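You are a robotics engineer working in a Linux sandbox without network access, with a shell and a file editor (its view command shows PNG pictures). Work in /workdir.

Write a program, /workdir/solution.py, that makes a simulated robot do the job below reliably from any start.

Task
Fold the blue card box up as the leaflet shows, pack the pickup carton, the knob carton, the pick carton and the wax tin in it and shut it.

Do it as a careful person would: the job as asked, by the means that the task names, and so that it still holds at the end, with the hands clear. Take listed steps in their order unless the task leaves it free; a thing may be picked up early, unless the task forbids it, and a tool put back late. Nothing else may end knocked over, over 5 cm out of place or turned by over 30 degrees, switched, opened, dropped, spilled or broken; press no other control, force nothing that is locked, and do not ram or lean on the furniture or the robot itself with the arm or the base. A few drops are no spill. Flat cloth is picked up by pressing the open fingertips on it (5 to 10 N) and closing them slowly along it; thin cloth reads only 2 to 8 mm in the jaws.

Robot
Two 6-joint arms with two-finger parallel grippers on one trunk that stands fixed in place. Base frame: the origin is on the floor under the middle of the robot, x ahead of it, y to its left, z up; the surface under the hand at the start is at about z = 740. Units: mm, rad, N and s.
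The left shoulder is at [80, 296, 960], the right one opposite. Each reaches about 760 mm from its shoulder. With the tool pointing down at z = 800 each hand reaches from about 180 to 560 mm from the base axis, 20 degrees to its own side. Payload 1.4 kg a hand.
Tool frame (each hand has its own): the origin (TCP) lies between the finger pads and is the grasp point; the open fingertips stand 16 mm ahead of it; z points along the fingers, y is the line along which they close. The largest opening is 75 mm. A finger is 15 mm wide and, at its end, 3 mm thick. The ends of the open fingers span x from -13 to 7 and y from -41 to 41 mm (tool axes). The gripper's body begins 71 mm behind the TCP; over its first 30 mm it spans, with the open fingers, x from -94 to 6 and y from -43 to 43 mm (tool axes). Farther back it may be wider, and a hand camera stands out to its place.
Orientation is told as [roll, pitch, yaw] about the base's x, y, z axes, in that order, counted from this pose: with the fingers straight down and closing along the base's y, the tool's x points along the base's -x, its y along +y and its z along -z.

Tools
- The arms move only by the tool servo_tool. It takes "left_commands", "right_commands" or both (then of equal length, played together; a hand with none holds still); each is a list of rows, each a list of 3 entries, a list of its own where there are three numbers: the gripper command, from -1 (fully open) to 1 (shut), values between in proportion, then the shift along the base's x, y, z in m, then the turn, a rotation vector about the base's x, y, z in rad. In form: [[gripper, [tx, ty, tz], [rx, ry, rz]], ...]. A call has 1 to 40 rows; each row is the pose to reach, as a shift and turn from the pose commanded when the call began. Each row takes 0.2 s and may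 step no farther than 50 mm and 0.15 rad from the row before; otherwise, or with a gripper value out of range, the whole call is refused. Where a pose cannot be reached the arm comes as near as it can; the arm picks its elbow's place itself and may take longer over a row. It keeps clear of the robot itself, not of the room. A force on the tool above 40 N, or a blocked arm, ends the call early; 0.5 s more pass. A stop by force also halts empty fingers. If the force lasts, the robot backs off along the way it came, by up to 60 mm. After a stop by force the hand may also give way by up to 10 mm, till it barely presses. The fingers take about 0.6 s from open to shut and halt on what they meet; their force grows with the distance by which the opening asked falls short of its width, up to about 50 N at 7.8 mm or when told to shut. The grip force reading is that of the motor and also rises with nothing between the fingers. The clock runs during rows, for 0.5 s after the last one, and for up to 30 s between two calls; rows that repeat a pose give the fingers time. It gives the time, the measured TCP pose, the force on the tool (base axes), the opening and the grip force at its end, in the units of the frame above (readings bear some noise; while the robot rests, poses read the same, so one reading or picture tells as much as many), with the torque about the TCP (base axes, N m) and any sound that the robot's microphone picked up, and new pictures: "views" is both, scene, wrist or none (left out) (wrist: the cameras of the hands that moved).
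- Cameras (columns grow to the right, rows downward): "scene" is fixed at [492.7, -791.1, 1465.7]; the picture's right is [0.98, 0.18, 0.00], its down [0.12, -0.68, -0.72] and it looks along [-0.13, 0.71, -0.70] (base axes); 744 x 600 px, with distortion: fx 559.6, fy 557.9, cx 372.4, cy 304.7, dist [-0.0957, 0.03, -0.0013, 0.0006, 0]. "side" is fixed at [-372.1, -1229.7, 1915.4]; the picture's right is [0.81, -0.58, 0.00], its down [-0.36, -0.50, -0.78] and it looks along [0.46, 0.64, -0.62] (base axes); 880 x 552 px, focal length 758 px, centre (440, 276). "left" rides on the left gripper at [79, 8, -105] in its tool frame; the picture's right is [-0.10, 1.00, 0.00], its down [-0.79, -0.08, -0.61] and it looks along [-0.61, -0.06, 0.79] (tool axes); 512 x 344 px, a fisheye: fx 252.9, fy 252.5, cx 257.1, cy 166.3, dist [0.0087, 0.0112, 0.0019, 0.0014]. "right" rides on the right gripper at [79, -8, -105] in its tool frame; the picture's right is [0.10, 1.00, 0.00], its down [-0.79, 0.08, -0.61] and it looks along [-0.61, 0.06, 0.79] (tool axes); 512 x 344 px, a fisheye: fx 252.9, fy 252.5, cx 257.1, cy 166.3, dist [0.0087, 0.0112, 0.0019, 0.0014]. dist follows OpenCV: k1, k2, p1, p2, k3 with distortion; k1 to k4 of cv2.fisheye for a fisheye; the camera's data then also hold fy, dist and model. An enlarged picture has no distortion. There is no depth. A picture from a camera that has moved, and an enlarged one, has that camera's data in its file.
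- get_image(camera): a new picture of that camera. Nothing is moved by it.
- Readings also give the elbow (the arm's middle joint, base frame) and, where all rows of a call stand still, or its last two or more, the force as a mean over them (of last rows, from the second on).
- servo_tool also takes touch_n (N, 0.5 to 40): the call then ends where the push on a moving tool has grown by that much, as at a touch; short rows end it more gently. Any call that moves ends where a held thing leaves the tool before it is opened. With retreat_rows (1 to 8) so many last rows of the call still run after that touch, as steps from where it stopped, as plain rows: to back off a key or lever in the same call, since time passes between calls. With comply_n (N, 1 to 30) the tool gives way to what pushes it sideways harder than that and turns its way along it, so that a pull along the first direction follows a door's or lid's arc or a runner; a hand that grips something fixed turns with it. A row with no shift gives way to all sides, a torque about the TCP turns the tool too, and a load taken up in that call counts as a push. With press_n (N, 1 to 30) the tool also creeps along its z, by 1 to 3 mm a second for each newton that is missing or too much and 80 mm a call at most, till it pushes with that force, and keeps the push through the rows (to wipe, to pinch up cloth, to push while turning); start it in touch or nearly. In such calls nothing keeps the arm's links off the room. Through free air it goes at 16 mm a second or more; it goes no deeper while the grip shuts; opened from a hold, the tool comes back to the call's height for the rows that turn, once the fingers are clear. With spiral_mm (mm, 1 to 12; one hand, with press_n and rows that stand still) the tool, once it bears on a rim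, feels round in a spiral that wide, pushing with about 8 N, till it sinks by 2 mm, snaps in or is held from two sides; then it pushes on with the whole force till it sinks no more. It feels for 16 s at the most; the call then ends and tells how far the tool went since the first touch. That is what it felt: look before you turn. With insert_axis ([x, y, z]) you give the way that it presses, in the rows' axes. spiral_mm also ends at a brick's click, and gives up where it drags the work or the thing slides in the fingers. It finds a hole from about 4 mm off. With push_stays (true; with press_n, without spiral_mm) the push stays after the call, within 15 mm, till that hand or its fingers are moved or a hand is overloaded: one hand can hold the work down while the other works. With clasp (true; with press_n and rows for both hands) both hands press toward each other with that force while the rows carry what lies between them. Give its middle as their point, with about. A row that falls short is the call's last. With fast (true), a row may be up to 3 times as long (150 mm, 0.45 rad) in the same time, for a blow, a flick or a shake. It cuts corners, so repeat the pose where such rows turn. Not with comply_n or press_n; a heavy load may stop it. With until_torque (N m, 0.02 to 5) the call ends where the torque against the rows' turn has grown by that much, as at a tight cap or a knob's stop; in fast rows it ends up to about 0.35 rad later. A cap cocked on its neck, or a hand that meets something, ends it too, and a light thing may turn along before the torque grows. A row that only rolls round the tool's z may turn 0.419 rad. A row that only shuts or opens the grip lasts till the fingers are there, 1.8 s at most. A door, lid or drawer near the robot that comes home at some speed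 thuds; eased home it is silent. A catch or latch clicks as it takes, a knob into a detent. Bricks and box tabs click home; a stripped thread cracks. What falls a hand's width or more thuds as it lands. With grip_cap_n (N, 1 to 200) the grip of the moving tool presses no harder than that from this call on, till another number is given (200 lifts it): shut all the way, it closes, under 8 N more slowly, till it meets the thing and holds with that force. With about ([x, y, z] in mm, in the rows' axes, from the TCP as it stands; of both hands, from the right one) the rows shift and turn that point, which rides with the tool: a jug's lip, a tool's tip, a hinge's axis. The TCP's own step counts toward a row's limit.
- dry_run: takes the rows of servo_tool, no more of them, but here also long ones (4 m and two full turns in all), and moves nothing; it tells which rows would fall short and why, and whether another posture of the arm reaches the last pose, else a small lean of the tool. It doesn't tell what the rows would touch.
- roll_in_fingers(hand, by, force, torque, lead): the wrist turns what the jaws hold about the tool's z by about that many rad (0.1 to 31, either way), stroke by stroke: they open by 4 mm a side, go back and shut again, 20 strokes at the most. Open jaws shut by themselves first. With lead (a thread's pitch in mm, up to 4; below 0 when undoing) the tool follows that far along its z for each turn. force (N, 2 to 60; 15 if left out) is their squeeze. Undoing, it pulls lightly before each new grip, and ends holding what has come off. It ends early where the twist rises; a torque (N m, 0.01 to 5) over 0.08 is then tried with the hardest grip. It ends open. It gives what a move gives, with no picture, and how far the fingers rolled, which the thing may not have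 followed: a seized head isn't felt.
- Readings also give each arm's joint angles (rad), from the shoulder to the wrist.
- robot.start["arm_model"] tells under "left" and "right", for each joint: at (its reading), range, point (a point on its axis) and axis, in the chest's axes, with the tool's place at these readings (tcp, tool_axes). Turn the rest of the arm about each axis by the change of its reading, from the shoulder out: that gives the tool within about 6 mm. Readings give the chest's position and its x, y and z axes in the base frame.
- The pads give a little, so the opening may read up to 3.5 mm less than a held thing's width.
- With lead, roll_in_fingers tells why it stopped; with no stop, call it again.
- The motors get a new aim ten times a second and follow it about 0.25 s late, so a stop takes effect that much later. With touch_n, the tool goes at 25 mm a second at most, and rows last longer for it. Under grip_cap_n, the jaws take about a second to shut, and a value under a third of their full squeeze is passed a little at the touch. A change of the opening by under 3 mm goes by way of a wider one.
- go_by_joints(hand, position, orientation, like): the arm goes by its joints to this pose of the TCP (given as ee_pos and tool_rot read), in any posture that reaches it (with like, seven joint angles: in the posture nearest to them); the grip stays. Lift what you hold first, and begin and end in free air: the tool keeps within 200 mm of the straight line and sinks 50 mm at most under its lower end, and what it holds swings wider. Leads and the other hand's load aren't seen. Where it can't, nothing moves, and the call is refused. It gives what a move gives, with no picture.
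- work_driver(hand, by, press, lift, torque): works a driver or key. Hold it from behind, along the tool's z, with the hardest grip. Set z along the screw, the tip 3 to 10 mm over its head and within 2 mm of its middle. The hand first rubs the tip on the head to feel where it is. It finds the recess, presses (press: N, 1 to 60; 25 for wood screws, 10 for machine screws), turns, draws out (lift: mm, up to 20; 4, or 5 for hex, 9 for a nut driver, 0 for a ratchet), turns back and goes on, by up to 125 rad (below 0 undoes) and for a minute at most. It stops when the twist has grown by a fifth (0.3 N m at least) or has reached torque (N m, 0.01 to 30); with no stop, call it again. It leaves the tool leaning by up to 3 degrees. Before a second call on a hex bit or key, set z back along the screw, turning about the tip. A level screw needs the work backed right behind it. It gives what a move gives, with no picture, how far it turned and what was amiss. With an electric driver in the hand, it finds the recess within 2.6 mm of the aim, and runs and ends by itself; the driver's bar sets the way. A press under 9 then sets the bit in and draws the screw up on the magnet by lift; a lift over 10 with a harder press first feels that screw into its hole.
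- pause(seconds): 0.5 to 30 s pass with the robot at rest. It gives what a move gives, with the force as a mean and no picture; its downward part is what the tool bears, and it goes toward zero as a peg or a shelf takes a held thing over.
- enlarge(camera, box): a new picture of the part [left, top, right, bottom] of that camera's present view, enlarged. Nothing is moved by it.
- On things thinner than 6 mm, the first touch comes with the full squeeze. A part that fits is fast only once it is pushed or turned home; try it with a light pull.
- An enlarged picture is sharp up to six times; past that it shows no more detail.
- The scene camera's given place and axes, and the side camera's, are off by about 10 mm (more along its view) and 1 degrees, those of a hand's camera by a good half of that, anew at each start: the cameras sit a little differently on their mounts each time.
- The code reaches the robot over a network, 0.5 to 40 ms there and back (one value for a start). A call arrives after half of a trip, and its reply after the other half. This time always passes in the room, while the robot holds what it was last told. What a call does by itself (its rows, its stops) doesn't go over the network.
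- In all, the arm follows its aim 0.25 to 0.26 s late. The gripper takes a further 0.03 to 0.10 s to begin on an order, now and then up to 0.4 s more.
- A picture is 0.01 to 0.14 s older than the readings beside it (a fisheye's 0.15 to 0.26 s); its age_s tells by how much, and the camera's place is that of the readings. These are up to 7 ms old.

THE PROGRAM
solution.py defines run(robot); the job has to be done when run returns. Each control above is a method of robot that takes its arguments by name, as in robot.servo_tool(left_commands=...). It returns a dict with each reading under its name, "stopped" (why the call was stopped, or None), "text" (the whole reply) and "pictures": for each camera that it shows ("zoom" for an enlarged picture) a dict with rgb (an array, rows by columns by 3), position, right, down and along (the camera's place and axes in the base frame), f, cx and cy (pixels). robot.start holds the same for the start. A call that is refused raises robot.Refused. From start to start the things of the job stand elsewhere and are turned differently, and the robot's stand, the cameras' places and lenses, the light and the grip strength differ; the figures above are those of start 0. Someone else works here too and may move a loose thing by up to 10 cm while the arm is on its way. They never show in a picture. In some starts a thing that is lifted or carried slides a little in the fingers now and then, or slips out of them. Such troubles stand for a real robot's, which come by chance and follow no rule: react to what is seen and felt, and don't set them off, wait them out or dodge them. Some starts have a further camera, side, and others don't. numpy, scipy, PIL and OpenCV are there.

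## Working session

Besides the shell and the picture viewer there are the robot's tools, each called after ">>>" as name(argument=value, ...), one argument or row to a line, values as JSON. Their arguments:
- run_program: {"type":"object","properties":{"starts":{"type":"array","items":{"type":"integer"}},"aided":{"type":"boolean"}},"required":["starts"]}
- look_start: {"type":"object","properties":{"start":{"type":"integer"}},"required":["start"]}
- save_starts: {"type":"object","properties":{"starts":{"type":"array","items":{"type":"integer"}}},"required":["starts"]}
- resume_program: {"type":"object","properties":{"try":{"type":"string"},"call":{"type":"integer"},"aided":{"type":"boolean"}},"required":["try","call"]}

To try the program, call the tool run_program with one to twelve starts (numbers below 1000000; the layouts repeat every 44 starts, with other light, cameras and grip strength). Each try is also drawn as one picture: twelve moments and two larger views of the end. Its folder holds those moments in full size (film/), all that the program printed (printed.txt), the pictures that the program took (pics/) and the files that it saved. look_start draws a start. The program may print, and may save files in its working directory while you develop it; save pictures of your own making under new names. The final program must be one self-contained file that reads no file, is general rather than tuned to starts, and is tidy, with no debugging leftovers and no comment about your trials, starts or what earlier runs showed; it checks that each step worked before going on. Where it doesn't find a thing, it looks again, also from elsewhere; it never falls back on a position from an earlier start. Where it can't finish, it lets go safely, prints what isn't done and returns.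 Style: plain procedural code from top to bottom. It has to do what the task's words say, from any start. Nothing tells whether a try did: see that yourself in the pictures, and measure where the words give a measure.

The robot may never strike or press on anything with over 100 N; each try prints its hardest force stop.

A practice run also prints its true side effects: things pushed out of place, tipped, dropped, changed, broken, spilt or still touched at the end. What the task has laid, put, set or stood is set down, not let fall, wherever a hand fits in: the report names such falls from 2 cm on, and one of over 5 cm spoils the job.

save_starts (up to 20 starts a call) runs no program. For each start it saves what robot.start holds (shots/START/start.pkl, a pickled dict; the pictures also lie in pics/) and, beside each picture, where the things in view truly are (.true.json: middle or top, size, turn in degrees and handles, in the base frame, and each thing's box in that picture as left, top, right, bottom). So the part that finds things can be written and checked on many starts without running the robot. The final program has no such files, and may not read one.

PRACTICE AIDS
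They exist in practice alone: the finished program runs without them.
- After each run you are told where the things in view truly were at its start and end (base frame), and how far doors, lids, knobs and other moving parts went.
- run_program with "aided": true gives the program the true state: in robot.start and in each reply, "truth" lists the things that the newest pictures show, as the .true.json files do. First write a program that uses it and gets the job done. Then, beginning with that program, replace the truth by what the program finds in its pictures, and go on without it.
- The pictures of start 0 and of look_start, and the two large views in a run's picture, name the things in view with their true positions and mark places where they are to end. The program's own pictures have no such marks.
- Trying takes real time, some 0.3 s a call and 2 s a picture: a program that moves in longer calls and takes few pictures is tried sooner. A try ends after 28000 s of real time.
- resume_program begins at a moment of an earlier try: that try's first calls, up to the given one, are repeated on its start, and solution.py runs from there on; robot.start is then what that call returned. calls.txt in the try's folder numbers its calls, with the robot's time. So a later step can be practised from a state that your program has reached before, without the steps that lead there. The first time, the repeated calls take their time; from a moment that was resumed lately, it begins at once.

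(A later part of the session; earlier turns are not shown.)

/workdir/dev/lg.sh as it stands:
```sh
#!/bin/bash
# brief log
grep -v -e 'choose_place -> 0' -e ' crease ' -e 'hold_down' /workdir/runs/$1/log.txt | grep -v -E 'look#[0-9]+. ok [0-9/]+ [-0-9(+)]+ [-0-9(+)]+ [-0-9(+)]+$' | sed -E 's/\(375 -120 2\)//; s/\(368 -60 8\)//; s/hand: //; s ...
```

```bash
cd /workdir/dev; ls; ls ../runs | tail -12; wc -l src/*; ./lg.sh 102_start13 | tail -120
```

```text
build.py
camutil.py
chk.py
coll.py
e1.py
e10.py
e11.py
e12.py
e13.py
e14.py
e15.py
e16.py
e17.py
e18.py
e19.py
e2.py
e20.py
e21.py
e22.py
e23.py
e24.py
e25.py
e26.py
e27.py
e28.py
e29.py
e3.py
e30.py
e4.py
e5.py
e6.py
e7.py
e8.py
e9.py
ed.py
evitem.py
evstudy.py
flatfit.py
kin.py
lg.sh
lib0.py
lib1.py
lib2.py
mk.py
mock.py
mock2.py
mockall.sh
mont.py
off.py
plan.py
showitem.py
spheres.pkl
src
src_0720
src_0815
stations.py
synth.py
t1.py
t10.py
t11.py
t2.py
t3.py
t4.py
t5.py
t6.py
t7.py
t8.py
t9.py
x
099_start11
099_start18
099_start3
099_start8
100_start3
100_start47
101_start3
101_start47
102_start10
102_start13
102_start18
102_start8
   162 src/1_arm.py
   110 src/2_box.py
   199 src/3_ways.py
   248 src/4_plan.py
   290 src/5_motion.py
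   448 src/6_sight.py
   172 src/7_table.py
   159 src/8_look.py
   787 src/9_steps.py
  2575 total
 421 755 fold wing+ 89 164 170 
 421 755 move_box 
 424 768 look#72r ok 69/87 383(-6) -63(-4) 8(-1) WT=90/84 IW=90/95
 434 779 look#73r ok 71/90 366(-6) -60(-2) 8(-1) WT=90/84 IW=90/96
 434 779 make_room -> P(18 {right, flip: 1, along: 0, pitch: 3} None) 5s
 434 779 lift wing+ right {right, flip: 1, along: 0, pitch: 3}
 453 806 look#75r ok 30/31 366(-5) -63(-4) 7(-2) W+=15?/16
 455 812 look#76r ok 130/156 366(-5) -63(-4) 7(-2) WT=90/84 IW=90/96 W+=14
 455 812 bend wing+ 164 
 455 812 make_room -> P(16 {right, flip: 1, along: 0, pitch: -12} (-30, -155)) 1s
 458 823 look#77l ok 69/69 365(-6) -62(-3) 7(-2) IW=90/96
 464 833 look#78r ok 57/59 365(-6) -64(-5) 8(-1) IW=90/96
 473 843 overbend 6 calls 5N true 163
 477 852 look#79r ok 49/61 365(-7) -65(-5) 7(-1) IW=90/96 W+=96?/94
 479 855 look#80r ok 70/83 365(-7) -65(-5) 7(-1) IW=90/96 W+=94/94
 479 855 fold wing- 89 164 170 
 479 855 move_box (383 -60 8)
 482 873 look#81r ok 64/82 366(-6) -64(-4) 7(-1) WT=90/84 IW=90/96
 489 882 look#82r ok 68/89 384(-6) -59(-4) 7(-2) WT=90/83 IW=90/96
 489 882 make_room -> P(14 {right, flip: 1, along: -12, pitch: 3} None) 10s
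 489 882 lift wing- right {right, flip: 1, along: -12, pitch: 3}
 507 910 look#84r BAD 0/31 386(-3) -61(-6) 8(-0) W-=17?/18
 509 915 look#85r ok 112/131 384(-5) -62(-7) 7(-1) W-=20/18
 509 915 bend wing- 164 
 509 915 make_room -> P(12 {right, flip: -1, along: 0, pitch: -12} (0, -185)) 4s
 511 926 look#86l ok 24/30 384(-5) -61(-6) 7(-1) IW=90/96
 517 938 look#87r ok 71/72 384(-5) -61(-5) 7(-1) IW=90/96
 526 949 overbend 6 calls 6N true 170
 530 958 look#88r ok 86/87 385(-6) -60(-5) 8(-1) IW=90/96 W-=99/99
 530 958 fold flap 52 103 115 
 530 958 make_room -> P(19 {right, flip: -1, along: 0, pitch: 3} None) 1s
 531 965 lift flap right {right, flip: -1, along: 0, pitch: 3}
 550 996 look#90r ok 48/49 385(-6) -61(-5) 8(-1) FL=7/4
 550 996 make_room -> P(19 {right, flip: -1, along: 0, pitch: 3} None) 1s
 550 996 lift flap right {right, flip: -1, along: 0, pitch: -3}
 568 1024 look#92r ok 49/50 385(-7) -64(-5) 8(-1) FL=7/5 W+=94/90
 568 1024 make_room -> P(19 {right, flip: -1, along: 0, pitch: 3} None) 1s
 568 1024 lift flap right {right, flip: -1, along: 0, pitch: 0}
 588 1054 look#94r ok 51/57 385(-8) -67(-6) 9(-0) FL=24/23
 588 1054 bend flap 103 
 588 1054 make_room -> P(14 {right, flip: -1, along: 0, pitch: 0} (0, -155)) 1s
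 589 1054 TEXT ed as far as the arm can: row 35 (row 35: the arm would meet the other arm; short by 10.0 mm and 0.0
 591 1064 !! Setback the arm fell short
 591 1064 back_off
 596 1070 bend flap 103 
 598 1075 look#95l ok 90/110 387(-6) -59(+2) 8(-1) WT=90/83 IW=90/96
 598 1075 make_room -> P(17 {right, flip: -1, along: 0, pitch: 0} (0, -155)) 2s
 601 1083 look#96l ok 72/73 386(-7) -62(-1) 8(-1) IW=90/96
 606 1090 look#97r ok 97/107 386(-7) -65(-4) 8(-1) IW=90/96
 613 1098 overbend 4 calls 5N true 95
 617 1107 look#98r ok 93/101 386(-7) -67(-6) 8(-1) IW=90/96 FL=56/54
 617 1107 == 6 the back wall cpu 116
 617 1107 swing_back
 617 1107 move_box 
 620 1122 look#99r ok 66/85 386(-7) -67(-6) 8(-1) WT=90/83 IW=90/96
 630 1132 look#100r ok 70/90 369(-6) -59(-3) 8(-1) WT=90/83 IW=90/96
 630 1132 make_room -> P(15 None None) 4s
 633 1142 look#101l ok 91/93 370(-5) -61(-5) 8(-1) WT=90/83 IW=90/96
 637 1148 look#102r ok 128/165 370(-5) -61(-5) 8(-1) WT=90/83 IW=90/96
 645 1164 look#103r ok 126/142 370(-4) -63(-7) 8(-1) WT=90/83 IW=90/96 BW=14 LID=-0 FL=56/54
 645 1164 == 7 packing cpu 120
 645 1164 pack pickup carton
 645 1164 pick_up pickup carton {left, yaw: 180, roll: 0, pitch: -12, ahead: np.float64(-0.33670647345792526), aside: np.float64(0.0), width: np.float64(46.0)}
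 647 1169 item pickup carton 0.97 [486. 177. 105.] [485. 184. 753. -74.]
 654 1178 put_down {left, yaw: 180, roll: 0, pitch: -12, ahead: np.float64(-0.33670647345792526), aside: np.float64(0.0), width: np.float64(46.0)} . 3
 656 1181 look#105l ok 47/55 369(-5) -61(-5) 8(-1) WT=90/83 IW=90/96
 664 1190 look#106l ok 46/54 369(-5) -60(-3) 8(-1) WT=90/83 IW=90/96
 664 1190 item pickup carton 0.93 [377. -65. 98.] [381. -54. 756. -81.]
 664 1190 pack knob carton
 664 1190 put_aside knob carton
 664 1190 plan_aside -> P(15 {left, yaw: 100, roll: 0, pitch: 0, ahead: np.float64(-2.0), aside: np.float64(-0.164508799894989), width: np.float64(61.07155096490317)} Non
 664 1190 pick_up knob carton {left, yaw: 100, roll: 0, pitch: 0, ahead: np.float64(-2.0), aside: np.float64(-0.164508799894989), width: np.float64(61.07155096490317)}
 666 1195 item knob carton 0.96 [286. 362. 165.] [285. 361. 752. 165.]
 674 1204 !! Setback the fingers did not close on the knob carton
 674 1204 back_off
 679 1209 pack knob carton
 681 1212 put_aside knob carton
 681 1212 plan_aside -> P(15 {left, yaw: 90, roll: 0, pitch: 0, ahead: np.float64(-2.0), aside: np.float64(0.0), width: np.float64(56.0)} None) [ 288. 364. -105.] 0s
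 681 1212 pick_up knob carton {left, yaw: 90, roll: 0, pitch: 0, ahead: np.float64(-2.0), aside: np.float64(0.0), width: np.float64(56.0)}
 683 1214 item knob carton 0.97 [296. 305. 173.] [296. 305. 752. 174.]
 683 1214 !! Setback the knob carton has been moved
 683 1214 back_off
 688 1219 pack knob carton
 690 1222 put_aside knob carton
 690 1222 plan_aside -> P(13 {left, yaw: 270, roll: 0, pitch: -24, ahead: np.float64(1.2538931446064017), aside: np.float64(0.0), width: np.float64(56.00000000000001)} No
 690 1222 pick_up knob carton {left, yaw: 270, roll: 0, pitch: -24, ahead: np.float64(1.2538931446064017), aside: np.float64(0.0), width: np.float64(56.00000000000001)}
 692 1230 item knob carton 0.97 [297. 305. -8.] [296. 305. 752. 174.]
 699 1238 put_down {left, yaw: 270, roll: 0, pitch: -24, ahead: np.float64(1.2538931446064017), aside: np.float64(0.0), width: np.float64(56.00000000000001)} . 0
 709 1253 item knob carton 0.97 [293. 321. 15.] [289. 323. 752. 17.]
 709 1253 put_aside knob carton
 709 1253 plan_aside -> P(13 {left, yaw: 90, roll: 0, pitch: 0, ahead: np.float64(-2.0), aside: np.float64(0.0), width: np.float64(56.0)} None) [ 292. 324. -105.] 0s
 709 1253 pick_up knob carton {left, yaw: 90, roll: 0, pitch: 0, ahead: np.float64(-2.0), aside: np.float64(0.0), width: np.float64(56.0)}
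 711 1260 item knob carton 0.97 [289. 327. 15.] [289. 323. 752. 17.]
 718 1268 put_down {left, yaw: 90, roll: 0, pitch: 0, ahead: np.float64(-2.0), aside: np.float64(0.0), width: np.float64(56.0)} . 0
 729 1290 item knob carton 0.95 [290. 327. 167.] [289. 328. 752. 167.]
 729 1290 put_aside knob carton
 729 1290 plan_aside -> P(15 {left, yaw: 90, roll: 0, pitch: 0, ahead: np.float64(-2.0), aside: np.float64(0.0), width: np.float64(56.0)} None) [288. 328. -75.] 0s
 729 1290 pick_up knob carton {left, yaw: 90, roll: 0, pitch: 0, ahead: np.float64(-2.0), aside: np.float64(0.0), width: np.float64(56.0)}
 731 1291 item knob carton 0.96 [290. 327. 167.] [289. 328. 752. 167.]
 738 1299 put_down {left, yaw: 90, roll: 0, pitch: 0, ahead: np.float64(-2.0), aside: np.float64(0.0), width: np.float64(56.0)} . 0
 748 1311 item knob carton 0.96 [286. 330. 16.] [ 284. 330. 752. -164.]
 748 1311 put_aside knob carton
 748 1311 plan_aside -> P(15 {left, yaw: 90, roll: 0, pitch: 0, ahead: np.float64(-2.0), aside: np.float64(0.0), width: np.float64(56.0)} None) [288. 328. -75.] 0s
 748 1311 pick_up knob carton {left, yaw: 90, roll: 0, pitch: 0, ahead: np.float64(-2.0), aside: np.float64(0.0), width: np.float64(56.0)}
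 751 1322 item knob carton 0.97 [284. 334. 15.] [ 284. 330. 752. -164.]
 758 1330 put_down {left, yaw: 90, roll: 0, pitch: 0, ahead: np.float64(-2.0), aside: np.float64(0.0), width: np.float64(56.0)} . 0
 769 1350 item knob carton 0.96 [285. 331. 16.] [284. 332. 752. 16.]
 769 1350 put_aside knob carton
 769 1350 plan_aside -> P(19 {left, yaw: 90, roll: 0, pitch: 0, ahead: np.float64(-2.0), aside: np.float64(0.0), width: np.float64(56.0)} None) [ 288. 332. -105.] 0s
 769 1350 pick_up knob carton {left, yaw: 90, roll: 0, pitch: 0, ahead: np.float64(-2.0), aside: np.float64(0.0), width: np.float64(56.0)}
 772 1361 item knob carton 0.97 [284. 335. 15.] [284. 332. 752. 16.]
 779 1369 put_down {left, yaw: 90, roll: 0, pitch: 0, ahead: np.float64(-2.0), aside: np.float64(0.0), width: np.float64(56.0)} . 0
 790 1390 item knob carton 0.95 [285. 336. 166.] [285. 336. 752. 166.]
 790 1390 put_aside knob carton
 790 1390 plan_aside -> P(19 {left, yaw: 90, roll: 0, pitch: 0, ahead: np.float64(-2.0), aside: np.float64(0.0), width: np.float64(56.0)} None) [ 288. 336. -105.] 0s
 790 1390 pick_up knob carton {left, yaw: 90, roll: 0, pitch: 0, ahead: np.float64(-2.0), aside: np.float64(0.0), width: np.float64(56.0)}
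 792 1392 item knob carton 0.92 [285. 336. 166.] [285. 336. 752. 166.]
 799 1400 put_down {left, yaw: 90, roll: 0, pitch: 0, ahead: np.float64(-2.0), aside: np.float64(0.0), width: np.float64(56.0)} . 0
 809 1410 item knob carton 0.96 [282. 336. 165.] [281. 336. 752. 166.]
 809 1410 !! Failure the knob carton does not get into the box
```

```bash
cd /workdir/dev; cat src/1_arm* src/2_box* src/3_ways*
```

```text
"""Folds the blue card box up, packs the four spares in it and shuts it.

The box is tracked as a jointed model that is fitted to the hand cameras' pictures; the same
fit calibrates the arms. Each fold is planned for both hands (one holds, one folds), played
with the expected forces fed forward, and measured before the next one begins.
Lengths are in mm, forces in N, and angles in degrees except for the arms' joints.
"""
import re
from collections import namedtuple
from itertools import product

import cv2
import numpy as np
from scipy import ndimage
from scipy.spatial.transform import Rotation

rad, deg, norm = np.radians, np.degrees, np.linalg.norm


class Setback(Exception):
    """A move went wrong; the step may be tried again."""


class Failure(Exception):
    """A step cannot be finished."""


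# ---------------------------------------------------------------- the arms

SIDE = {'left': 1, 'right': -1}
OTHER = {'left': 'right', 'right': 'left'}
TABLE = 740.0
UP = np.array([0.0, 0.0, 1.0])
DOWNWARD = np.diag([-1.0, 1.0, -1.0])
TIP = np.array([-3.0, 0.0, 16.0])  # the shut fingertips, in the tool's axes
JOINT_REF = rad([0, 0, 90, 90, 90, 0])
JOINT_MIN = np.array([-2.583, -1.535, 0.035, -1.535, 0.035, -2.059])
JOINT_MAX = np.array([3.019, 2.059, 3.054, 1.535, 3.106, 2.059])
JOINT_STIFFNESS = np.array([80, 80, 80, 10, 10, 10]) * 1000.0  # N mm a rad
JOINT_FRICTION = rad([0.3, 0.65, 0.5, 0.45, 0.35, 0.35])  # by how much a joint trails its aim
# An added margin round the robot itself, and the share of its force that an arm may use.
# Stops make both stricter until the next step.
DARING = dict(margin=0.0, force=1.0)
caution = dict(DARING)

# A pose of the TCP, the opening, and the force and torque that the hand is to exert there.
Way = namedtuple('Way', 'p R gap load', defaults=(0.0, np.zeros(6)))


def spin(axis, angle):
    """Rotation matrices about the x, y or z axis (0, 1, 2); the angle is in rad."""
    c, s = np.cos(angle), np.sin(angle)
    i, j = (axis + 1) % 3, (axis + 2) % 3
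    R = np.zeros(np.shape(angle) + (3, 3))
    R[..., axis, axis] = 1
    R[..., i, i] = R[..., j, j] = c
    R[..., j, i], R[..., i, j] = s, -s
    return R


def from_rotvec(vector):
    return Rotation.from_rotvec(vector).as_matrix()


def to_rotvec(R):
    return Rotation.from_matrix(R).as_rotvec()


def sin(angle):
    return np.sin(rad(angle))


def cos(angle):
    return np.cos(rad(angle))


def wrapped(angle, period=360):
    return (angle + period / 2) % period - period / 2


def links(hand, q):
    """Origin and axes of the upper arm, the forearm, both wrist links and the tool."""
    s, d = SIDE[hand], np.asarray(q) - JOINT_REF
    R1 = spin(2, -s * d[..., 0])
    R2 = R1 @ spin(1, d[..., 1])
    R3 = R2 @ spin(1, d[..., 2])
    R4 = R3 @ spin(1, d[..., 3])
    R5 = R4 @ spin(0, s * d[..., 4])
    R6 = R5 @ spin(2, s * d[..., 5])
    shoulder = R1 @ [20, 0, 0] + [60, 300 * s, 960]
    elbow = shoulder + R2 @ [0, 0, 264]
    wrist = elbow + R3 @ [245, 0, 60]
    knuckle = wrist + R4 @ [0, 0, -74]
    return [(shoulder, R2), (elbow, R3), (wrist, R4), (knuckle, R5),
            (knuckle + R6 @ [-44, 0, -166.3], R6 @ DOWNWARD)]


def forward(hand, q):
    return links(hand, q)[-1]


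def inverse(hand, p, R):
    """Joint angles for tool poses, and how far (rad) they are within the arm's range."""
    s, flange = SIDE[hand], R @ DOWNWARD
    knuckle = p + flange @ [44, 0, 166.3] - [60, 300 * s, 960]
    azimuth = np.arctan2(knuckle[..., 1], knuckle[..., 0])
    M = spin(2, -azimuth) @ flange
    pitch = np.arctan2(M[..., 0, 2], M[..., 2, 2])
    tilt = np.arcsin(np.clip(-M[..., 1, 2], -1, 1))
    roll = np.arctan2(M[..., 1, 0], M[..., 1, 1])
    x = np.hypot(knuckle[..., 0], knuckle[..., 1]) - 20 + 74 * np.sin(pitch)
    z = knuckle[..., 2] + 74 * np.cos(pitch)
    upper, fore = 264, np.hypot(245, 60)
    stretch = (x * x + z * z - upper ** 2 - fore ** 2) / (2 * upper * fore)
    bend = np.arccos(np.clip(stretch, -1, 0.94))
    lift = np.arctan2(x, z) - np.arctan2(fore * np.sin(bend), upper + fore * np.cos(bend))
    elbow = bend - np.arctan2(245, 60)
    q = JOINT_REF + np.stack([-s * azimuth, lift, elbow, pitch - lift - elbow, s * tilt, s * roll], -1)
    return q, np.minimum(np.minimum(q - JOINT_MIN, JOINT_MAX - q).min(-1), 0.88 - stretch)


def joints_at(hand, pose):
    return inverse(hand, pose[0], pose[1])[0]


def joint_axes(hand, q):
    """Direction of each joint's axis and a point on it."""
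    s = SIDE[hand]
    (shoulder, R2), (elbow, _), (wrist, R4), (knuckle, R5), _ = links(hand, q)
    axes = np.broadcast_arrays(-s * UP, R2[..., 1], R2[..., 1], R2[..., 1], s * R4[..., 0], s * R5[..., 2])
    points = np.broadcast_arrays([60, 300 * s, 960], shoulder, elbow, wrist, knuckle, knuckle)
    return np.stack(axes, -2), np.stack(points, -2)


def joint_give(hand, q, load):
    """How far the soft joints give when the tool exerts this load, or as much of it as they bear.

    An arm whose aim lies too far off counts as blocked, the sooner the more its tool leans.
    """
    (axes, points), (p, R) = joint_axes(hand, q), forward(hand, q)
    swings = np.cross(axes, p[..., None, :] - points)
    give = ((swings * load[..., None, :3]).sum(-1) + (axes * load[..., None, 3:]).sum(-1)) / JOINT_STIFFNESS
    most = np.clip(204 - 3.5 * deg(np.arccos(np.clip(-R[..., 2, 2:], -1, 1))), 83, 120) * caution['force']
    return give * most / np.maximum(norm((swings * give[..., None]).sum(-2), axis=-1, keepdims=True), most)


def fingertip(tip, R, gap=0.0, force=(0, 0, 0), finger=0, bearing=None):
    """The way point with a finger's tip (-1, 1; 0 is between them) at `tip`.

    The force acts at that same finger unless `bearing` names another.
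    """
    def lever(f):
        return R @ (TIP + [0, f * gap / 2, 0])
    torque = np.cross(lever(finger if bearing is None else bearing), force)
    return Way(tip - lever(finger), R, gap, np.r_[force, torque])


def shifted(way, by):
    """The same way point elsewhere and without its load."""
    return Way(way.p + by, way.R, way.gap)


# ---------------------------------------------------------------- the box
# Blank coordinates (u, v, w) start at the floor's middle: v runs toward the front wall, w up.
# '+' marks the side that is farther from the robot. A box state is a dict of the floor's
# x, y and turn, and of each panel's fold angle.

HALF_CARD = 1.5
Panel = namedtuple('Panel', 'parent hinge outward width outline')


def mirrored(half):
    return half + [(-u, v) for u, v in half[::-1]]


def make_panels():
    panels = {
        'floor': (None, (0, 0), (0, 1), 0, mirrored([(101.5, -81.4), (101.5, 81.4)])),
        'front': ('floor', (0, 81.4), (0, 1), 53.1, mirrored([(101.5, 81.4), (101.5, 134.5)])),
        'top': ('front', (0, 134.5), (0, 1), 6.6, mirrored([(98.5, 134.5), (98.5, 141.1)])),
        'inner': ('top', (0, 141.1), (0, 1), 50.9, mirrored([(98.5, 141.1), (96.5, 192)])),
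        'back': ('floor', (0, -81.4), (0, -1), 53.1, mirrored([(101.5, -134.5), (101.5, -81.4)])),
        'lid': ('back', (0, -134.5), (0, -1), 153, mirrored([(97.1, -287.5), (97.1, -134.5)])),
        'flap': ('lid', (0, -287.5), (0, -1), 44.5, mirrored([(81, -332), (92, -287.5)]))}
    for s, mark in ((1, '+'), (-1, '-')):
        for name, parent, (u, v), (du, dv), width, outline in (
                ('side', 'floor', (101.5, 0), (1, 0), 53.5,
                 [(101.5, -78.2), (155, -78.2), (155, 78.2), (101.5, 78.2)]),
                ('front ear', 'side' + mark, (128, 78.2), (0, 1), 59.3,
                 [(103.5, 78.2), (153.5, 78.2), (153.5, 118), (143, 137.5), (103.5, 137.5)]),
                ('back ear', 'side' + mark, (128, -78.2), (0, -1), 59.3,
                 [(104.5, -137.5), (143, -137.5), (153.5, -118), (153.5, -78.2), (104.5, -78.2)]),
                ('wing', 'lid', (97.1, -222), (1, 0), 45.9,
                 [(97.1, -280), (143, -262), (143, -187), (131, -166), (117, -151), (105, -142),
                  (97.1, -139.5)])):
            panels[name + mark] = (parent, (s * u, v), (s * du, dv), width, [(s * a, b) for a, b in outline][::s])
    return {name: Panel(*entry[:4], np.array(entry[4], float)) for name, entry in panels.items()}


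PANELS = make_panels()
FOLDS = list(PANELS)[1:]
LID_FOLDS = ['back', 'lid', 'flap']
RIDGE = -287.5  # v of the crease between the lid and its flap


def hinge_axes(name):
    """In blank coordinates: along the hinge, outward over the panel, and up."""
    du, dv = PANELS[name].outward
    return np.array([[dv, du, 0], [-du, dv, 0], [0, 0, 1.0]])


def frame(box, name='floor'):
    """Rotation and shift that take a panel's blank coordinates to the base frame."""
    if name == 'floor':
        return spin(2, rad(box['turn'])), np.array([box['x'], box['y'], TABLE + HALF_CARD])
    R, t = frame(box, PANELS[name].parent)
    if not box[name]:
        return R, t
    axes, pivot = hinge_axes(name), np.r_[PANELS[name].hinge, 0]
    fold = axes @ spin(0, rad(box[name])) @ axes.T
    return R @ fold, t + R @ (pivot - fold @ pivot)


def point(box, name, u, v, w=0.0):
    R, t = frame(box, name)
    return R @ [u, v, w] + t


def over_floor(box, u, v, height):
    return point(box, 'floor', u, v, height - HALF_CARD)


def hinge(box, name):
    """Middle of a panel's hinge and the axes that the panel has when it is unfolded."""
    R, t = frame(box, PANELS[name].parent)
    return R @ np.r_[PANELS[name].hinge, 0] + t, R @ hinge_axes(name)


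def outline(box, name):
    R, t = frame(box, name)
    return PANELS[name].outline @ R[:, :2].T + t


def lineage(name):
    """The folds that move this panel."""
    return [] if name == 'floor' else [name] + lineage(PANELS[name].parent)


def carried_by(names):
    return [other for other in FOLDS if set(names) & set(lineage(other))]


def bounds(name):
    """Outward normals and offsets of the planes that bound a panel, its two faces last."""
    corners = PANELS[name].outline
    edges = np.roll(corners, -1, 0) - corners
    normals = np.c_[edges[:, 1], -edges[:, 0], np.zeros(len(edges))] / norm(edges, axis=1)[:, None]
    return np.vstack([normals, UP, -UP]), np.r_[(normals[:, :2] * corners).sum(1), HALF_CARD, HALF_CARD]


BOUNDS = {name: bounds(name) for name in PANELS}


def states_between(a, b, count):
    return [{k: a[k] + (b[k] - a[k]) * s for k in a} for s in np.linspace(0, 1, count + 1)[1:]]


def leaning(box, yaw=0, lean_u=0, lean_v=0):
    """A downward tool, turned by yaw from the box's axes, its top leaning toward +u and +v."""
    return frame(box)[0] @ from_rotvec(rad([-lean_v, lean_u, 0])) @ spin(2, rad(yaw)) @ DOWNWARD


# ---------------------------------------------------------------- the moves, as way points
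# A fold's way has four parts: coming near, the swing, the overbend, and leaving.

# The outline of the shut, wedge-shaped fingers in the tool's axes.
WEDGE = np.array([(x, y * (3.5 + 0.18 * d), TIP[2] - d)
                  for d in range(0, 46, 3) for x in (7, -3, -13 - 0.84 * d) for y in (-1, 1)])
SIDEWAYS_LIMIT = 8.0  # the side load that the soft wrist bears well


def bearable(lean, force):
    """The part of a downward force that a leaning tool can bear."""
    return min(force, SIDEWAYS_LIMIT / max(0.1, sin(lean)))


def across_hinge(box, name, grasp, out, up, lean, gap, finger, force=(0, 0), bearing=None):
    """A way point with the fingers closing across a hinge, in that hinge's axes.

    finger 1 is the outer one, -1 the inner one; a positive lean tips the hand inward;
    the force is given as (outward, up).
    """
    origin, axes = hinge(box, name)
    flip = grasp['flip']
    R = axes @ spin(0, rad(lean)) @ spin(1, rad(grasp['pitch'])) @ spin(2, np.pi * (flip < 0)) @ DOWNWARD
    return fingertip(origin + axes @ [grasp['along'], out, up], R, gap, axes @ np.r_[0, force],
                     finger * flip, None if bearing is None else bearing * flip)


def against(box, name, u, v, R, force=0.0, clear=0.0, within=None, drag=0.0, face=-1):
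    """Shut fingers against a panel's outer (-1) or inner (1) face, their tip over (u, v)."""
    Q, t = frame(box, name)
    wedge = (WEDGE - TIP) @ R.T @ Q + [u, v, 0]
    depth = (-face * wedge[within(wedge) if within else slice(None), 2]).max()
    return fingertip(Q @ [u, v, face * (HALF_CARD + clear + depth)] + t, R, 0, Q @ [0, drag, -face * force])


def lift_way(box, name, grasp):
    """The poses that bound a lift: astride the flat panel, and rolled inward."""
    width = PANELS[name].width
    return [across_hinge(box, name, grasp, width + 10, 45, 0, 75, 1),
            across_hinge(box, name, grasp, width + 10, -1, -3, 72, 1, (0, -15), 0),
            across_hinge(box, name, grasp, 3, 3, 18, width, -1, (-3, -19)),
            across_hinge(box, name, grasp, 3, 3, LIFT_ROLL, width, -1, (-3, -13)),
            across_hinge(box, name, grasp, 0, 55, LIFT_ROLL, width + 16, -1)]


LIFT_ROLL = 37


def crease_moment(name, angle):
    """What it takes (N mm) to bend a crease this far for the first time."""
    return {'side': 4.5, 'wing': 3.4, 'flap': 2.6}[name.rstrip('+-')] * (0.38 * angle + 5.6)


def on_face(box, name, grasp, angle, effort=1.0, added=0.0, lagging=0.0):
    """The outer finger on a panel that is bent past upright, pushing about square to it."""
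    r = PANELS[name].width - np.interp(angle, (90, 120), (15, 12))
    force, facing = effort * crease_moment(name, angle) / r + added, angle - lagging + np.interp(angle, (100, 135), (0, 10))
    up = r * sin(angle) - HALF_CARD * cos(angle) + 8 * abs(sin(grasp['pitch']))  # the fingertip's lower corner leads
    return across_hinge(box, name, grasp, r * cos(angle) + HALF_CARD * sin(angle), up, 0, 30, 1,
                        (-force * sin(facing), force * cos(facing)))


def push_way(box, name, grasp, over):
    """The outer finger takes a raised panel's edge and bends it over to `over` degrees."""
    width, start = PANELS[name].width, np.clip(box[name], 3, 88)
    overlap = np.clip(width * sin(start) - 2, 4, 13)

    def at(angle, effort=1.0, clear=0.0, up=0.0):
        c, s, early = cos(angle), sin(angle), np.interp(angle, (30, 75), (1, 0))
        force = effort * crease_moment(name, min(angle, (angle - start + 4.4) / 0.38)) / width
        high = width * s - HALF_CARD * c - np.interp(angle, (75, 90), (overlap, overlap + 2)) + 8 * abs(sin(grasp['pitch']))
        return across_hinge(box, name, grasp, width * c + HALF_CARD * s + clear, high + up, np.interp(angle, (60, 90), (-8, 0)),
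                            np.interp(angle, (25, 80), (width + 14, 30)), 1,
                            (-5 * effort * early - 1.3 * force * (1 - early), 0.5 * force * early))

    rest = 0.62 * (over - 9) - 12
    return ([at(start, 0, 9, 50), at(start, 0, 9, 4)],
            [at(start, 0, 8), at(start, 0), at(start, 0.5)] + [at(a) for a in np.linspace(start, 88, 11)],
            [on_face(box, name, grasp, a, 1, 5 * (a > 130 and 'side' in name)) for a in np.linspace(88, over, 4)[1:]],
            [on_face(box, name, grasp, a, 0) for a in np.linspace(over, 90, 5)[1:]] + [at(rest, 0), at(rest, 0, 4, 50)])


def ear_way(box, name, grasp, over):
    """The shut fingers swing an ear round its upright hinge to `over` degrees."""
    s, end = (1 if name.endswith('+') else -1), PANELS[name].outward[1]

    def at(angle, effort=1.0, clear=0.0, height=28.0):
        R = leaning(box, grasp['yaw'] + s * end * (max(angle, 55) - 90), grasp['pitch'], end * grasp['lean'])
        return against({**box, name: angle}, name, s * (101.5 + height), end * 121.2, R,
                       effort * (0.0163 * angle + 0.3), clear, lambda wedge: s * wedge[:, 0] < 156)

    before, after = at(box[name], 0, 12), at(over - 55, 0, 6, 20)
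    return ([shifted(before, 60 * UP), before],
            [at(a, height=np.interp(a, (70, 135), (32, 16))) for a in np.linspace(box[name], over, 13)],
            [],
            [at(a, 0, height=18) for a in np.linspace(over, over - 55, 5)[1:]] + [after, shifted(after, 65 * UP)])


def seat_way(box, mark, grasp):
    """The shut fingers press on a folded front ear's top edge, which sets its side wall upright."""
    side, u = 'side' + mark, 153.5 if mark == '+' else -153.5
    return [fingertip(point({**box, side: angle}, 'front ear' + mark, u, 106) + above * UP,
                      leaning(box, grasp['yaw'], grasp['pitch']), 0, -down * UP)
            for angle, above, down in ((box[side], 45, 0), (box[side], 9, 0), (box[side], -2, 2), (91, -2, 8), (88, 4, 0), (88, 45, 0))]


# Rolling the front over: the angles of the front wall, its top and the inner wall's added
# bend; the hand's lean and opening; the forces across and along the inner wall; and how far
# from its hinge the finger bears.
ROLL = np.array([(0, 0, 0, 28, 0, 0, 0, 48), (20, 7, 12, 28, 0, 2, 0, 40), (45, 8, 14, 28, 0, 3, 0, 36),
                 (70, 8, 14, 28, 0, 3.5, 0, 28), (89, 10, 16, 28, 60, 6, 1, 17), (90, 30, 18, 25, 60, 10, 3.5, 18),
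                 (90, 60, 18, 18, 56, 10, 3.5, 22), (90, 80, 20, 8, 46, 10, 3, 26)], float)


def roll_states(box):
    rows = [[np.interp(x, range(len(ROLL)), column) for column in ROLL.T] for x in np.arange(0, 7.1, 0.5)]
    bend = min(box['inner'], 20)
    return [({**box, 'front': row[0], 'top': row[1], 'inner': bend + row[2]}, row[3:]) for row in rows]


def roll_way(box, grasp):
    """The fingers raise the front wall by the inner wall and turn that down over the ears."""
    way = []
    for state, (lean, gap, across, along, r) in roll_states(box):
        R = leaning(box, 0, grasp['pitch'], lean)
        if state['front'] < 89:
            tip = against(state, 'inner', 0, 141.1 + r, R, within=lambda wedge: wedge[:, 1] < 192.5).p + R @ TIP
        else:
            tip = point(state, 'inner', 0, 141.1 + r, -HALF_CARD)
        way.append(fingertip(tip, R, gap, frame(state, 'inner')[0] @ [0, along, across], -1))
    return way


def astride_front(box, grasp, height, gap, force=0.0):
    """The fingers on both sides of the doubled front wall."""
    return fingertip(point(box, 'floor', 0, 82.9, height), leaning(box, 0, grasp['pitch']), gap, -force * UP, 1, -1)


def pinch_wall(box, name, grasp, height, gap):
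    thick = name == 'front'
    return across_hinge(box, name, grasp, -3.3 * thick, height, 0, gap, 0)


def pinch_flap(box, gap, r=22.0, force=0.0):
    """The fingers on both sides of the flap, coming from its edge."""
    Q, t = frame(box, 'flap')
    R = np.c_[np.cross(Q[:, 2], Q[:, 1]), Q[:, 2], Q[:, 1]]
    return fingertip(Q @ [-40, RIDGE - r, 0] + t, R, gap, force * frame(box, 'lid')[0][:, 2])


def behind_lid(box, force=0.0, clear=0.0):
    """The shut fingers behind the lid, just under its ridge."""
    slope = box['back'] + box['lid']
    lean = np.interp(slope, (10, 60, 125, 156), (28, 22, 22, 34))
    R, ahead = leaning(box, 0, 0, -lean), frame(box)[0][:, 1]
    if slope + lean < 100:
        tip = point(box, 'lid', -35, RIDGE) + 20 * R[:, 2] - (9 + clear) * R[:, 1]
    else:
        tip = point(box, 'lid', -35, RIDGE + 20, -HALF_CARD - clear - 3.5 * abs(sin(slope + lean)))
    return fingertip(tip, R, 0, force * (frame(box, 'lid')[0][:, 2] + np.interp(slope, (20, 70), (1.2, 0)) * ahead))


def astride_ridge(box, on_lid=0.0, on_flap=0.0, lean=None, gap=None, above=0.0, clear=0.0):
    """One fingertip on the lid and, unless lean and gap are given, the other on the flap."""
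    inner = point(box, 'lid', 45, RIDGE + 25, -HALF_CARD - above)
    span = (point(box, 'flap', 45, RIDGE - 31, -HALF_CARD - clear) - inner) @ frame(box)[0]
    gap = norm(span) if gap is None else gap
    R = leaning(box, 0, 0, deg(np.arctan2(-span[2], span[1])) if lean is None else lean)
    way = fingertip(inner, R, gap, on_lid * frame(box, 'lid')[0][:, 2], -1)
    return way._replace(load=way.load + fingertip(inner, R, gap, on_flap * frame(box, 'flap')[0][:, 2], 1).load)


def standing(place, height, grasp, gap, force=(0, 0, 0), roll=0):
    """The fingertips level but for a roll, their lowest corner this high over a place (x, y, turn)."""
    R = spin(2, rad(place[2] + grasp['yaw'])) @ spin(0, rad(roll)) @ spin(1, rad(grasp['pitch'])) @ DOWNWARD
    return fingertip(np.r_[place[:2], TABLE + height + 10 * abs(sin(grasp['pitch']))], R, gap, force)


def astride_item(place, height, grasp, gap):
    """The fingers on both sides of a spare, at the grasp's offset from its middle."""
    offset = spin(2, rad(place[2] + grasp['yaw'])) @ [grasp['ahead'], grasp['aside'], 0]
    return standing(place + offset, height + grasp['width'] / 2 * abs(sin(grasp['roll'])), grasp, gap, roll=grasp['roll'])


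def drag_way(start, end, grasp):
    """The open fingertips press on the flat card and slide it over the table."""
    down = -10 * UP
    pull = down + np.r_[3.6 * (end - start)[:2] / norm((end - start)[:2]), 0]
    return [standing(place, height, grasp, 60, force) for place, height, force in (
        (start, 58, 0 * UP), (start, 10, 0 * UP), (start, -4, 0 * UP), (start, -2, down), (start, -2, pull),
        (end, -2, pull), (end, -2, down), (end, 3, 0 * UP), (end, 58, 0 * UP))]


def behind_box(box, height, down=0.0, ahead=0.0):
    """The shut fingers on the table behind the back wall, as a stop for the box."""
    return fingertip(over_floor(box, 10, -88.5 - 0.16 * max(height, 0), height), leaning(box, 0, 0, -9), 0,
                     frame(box)[0] @ [0, ahead, -down])
```

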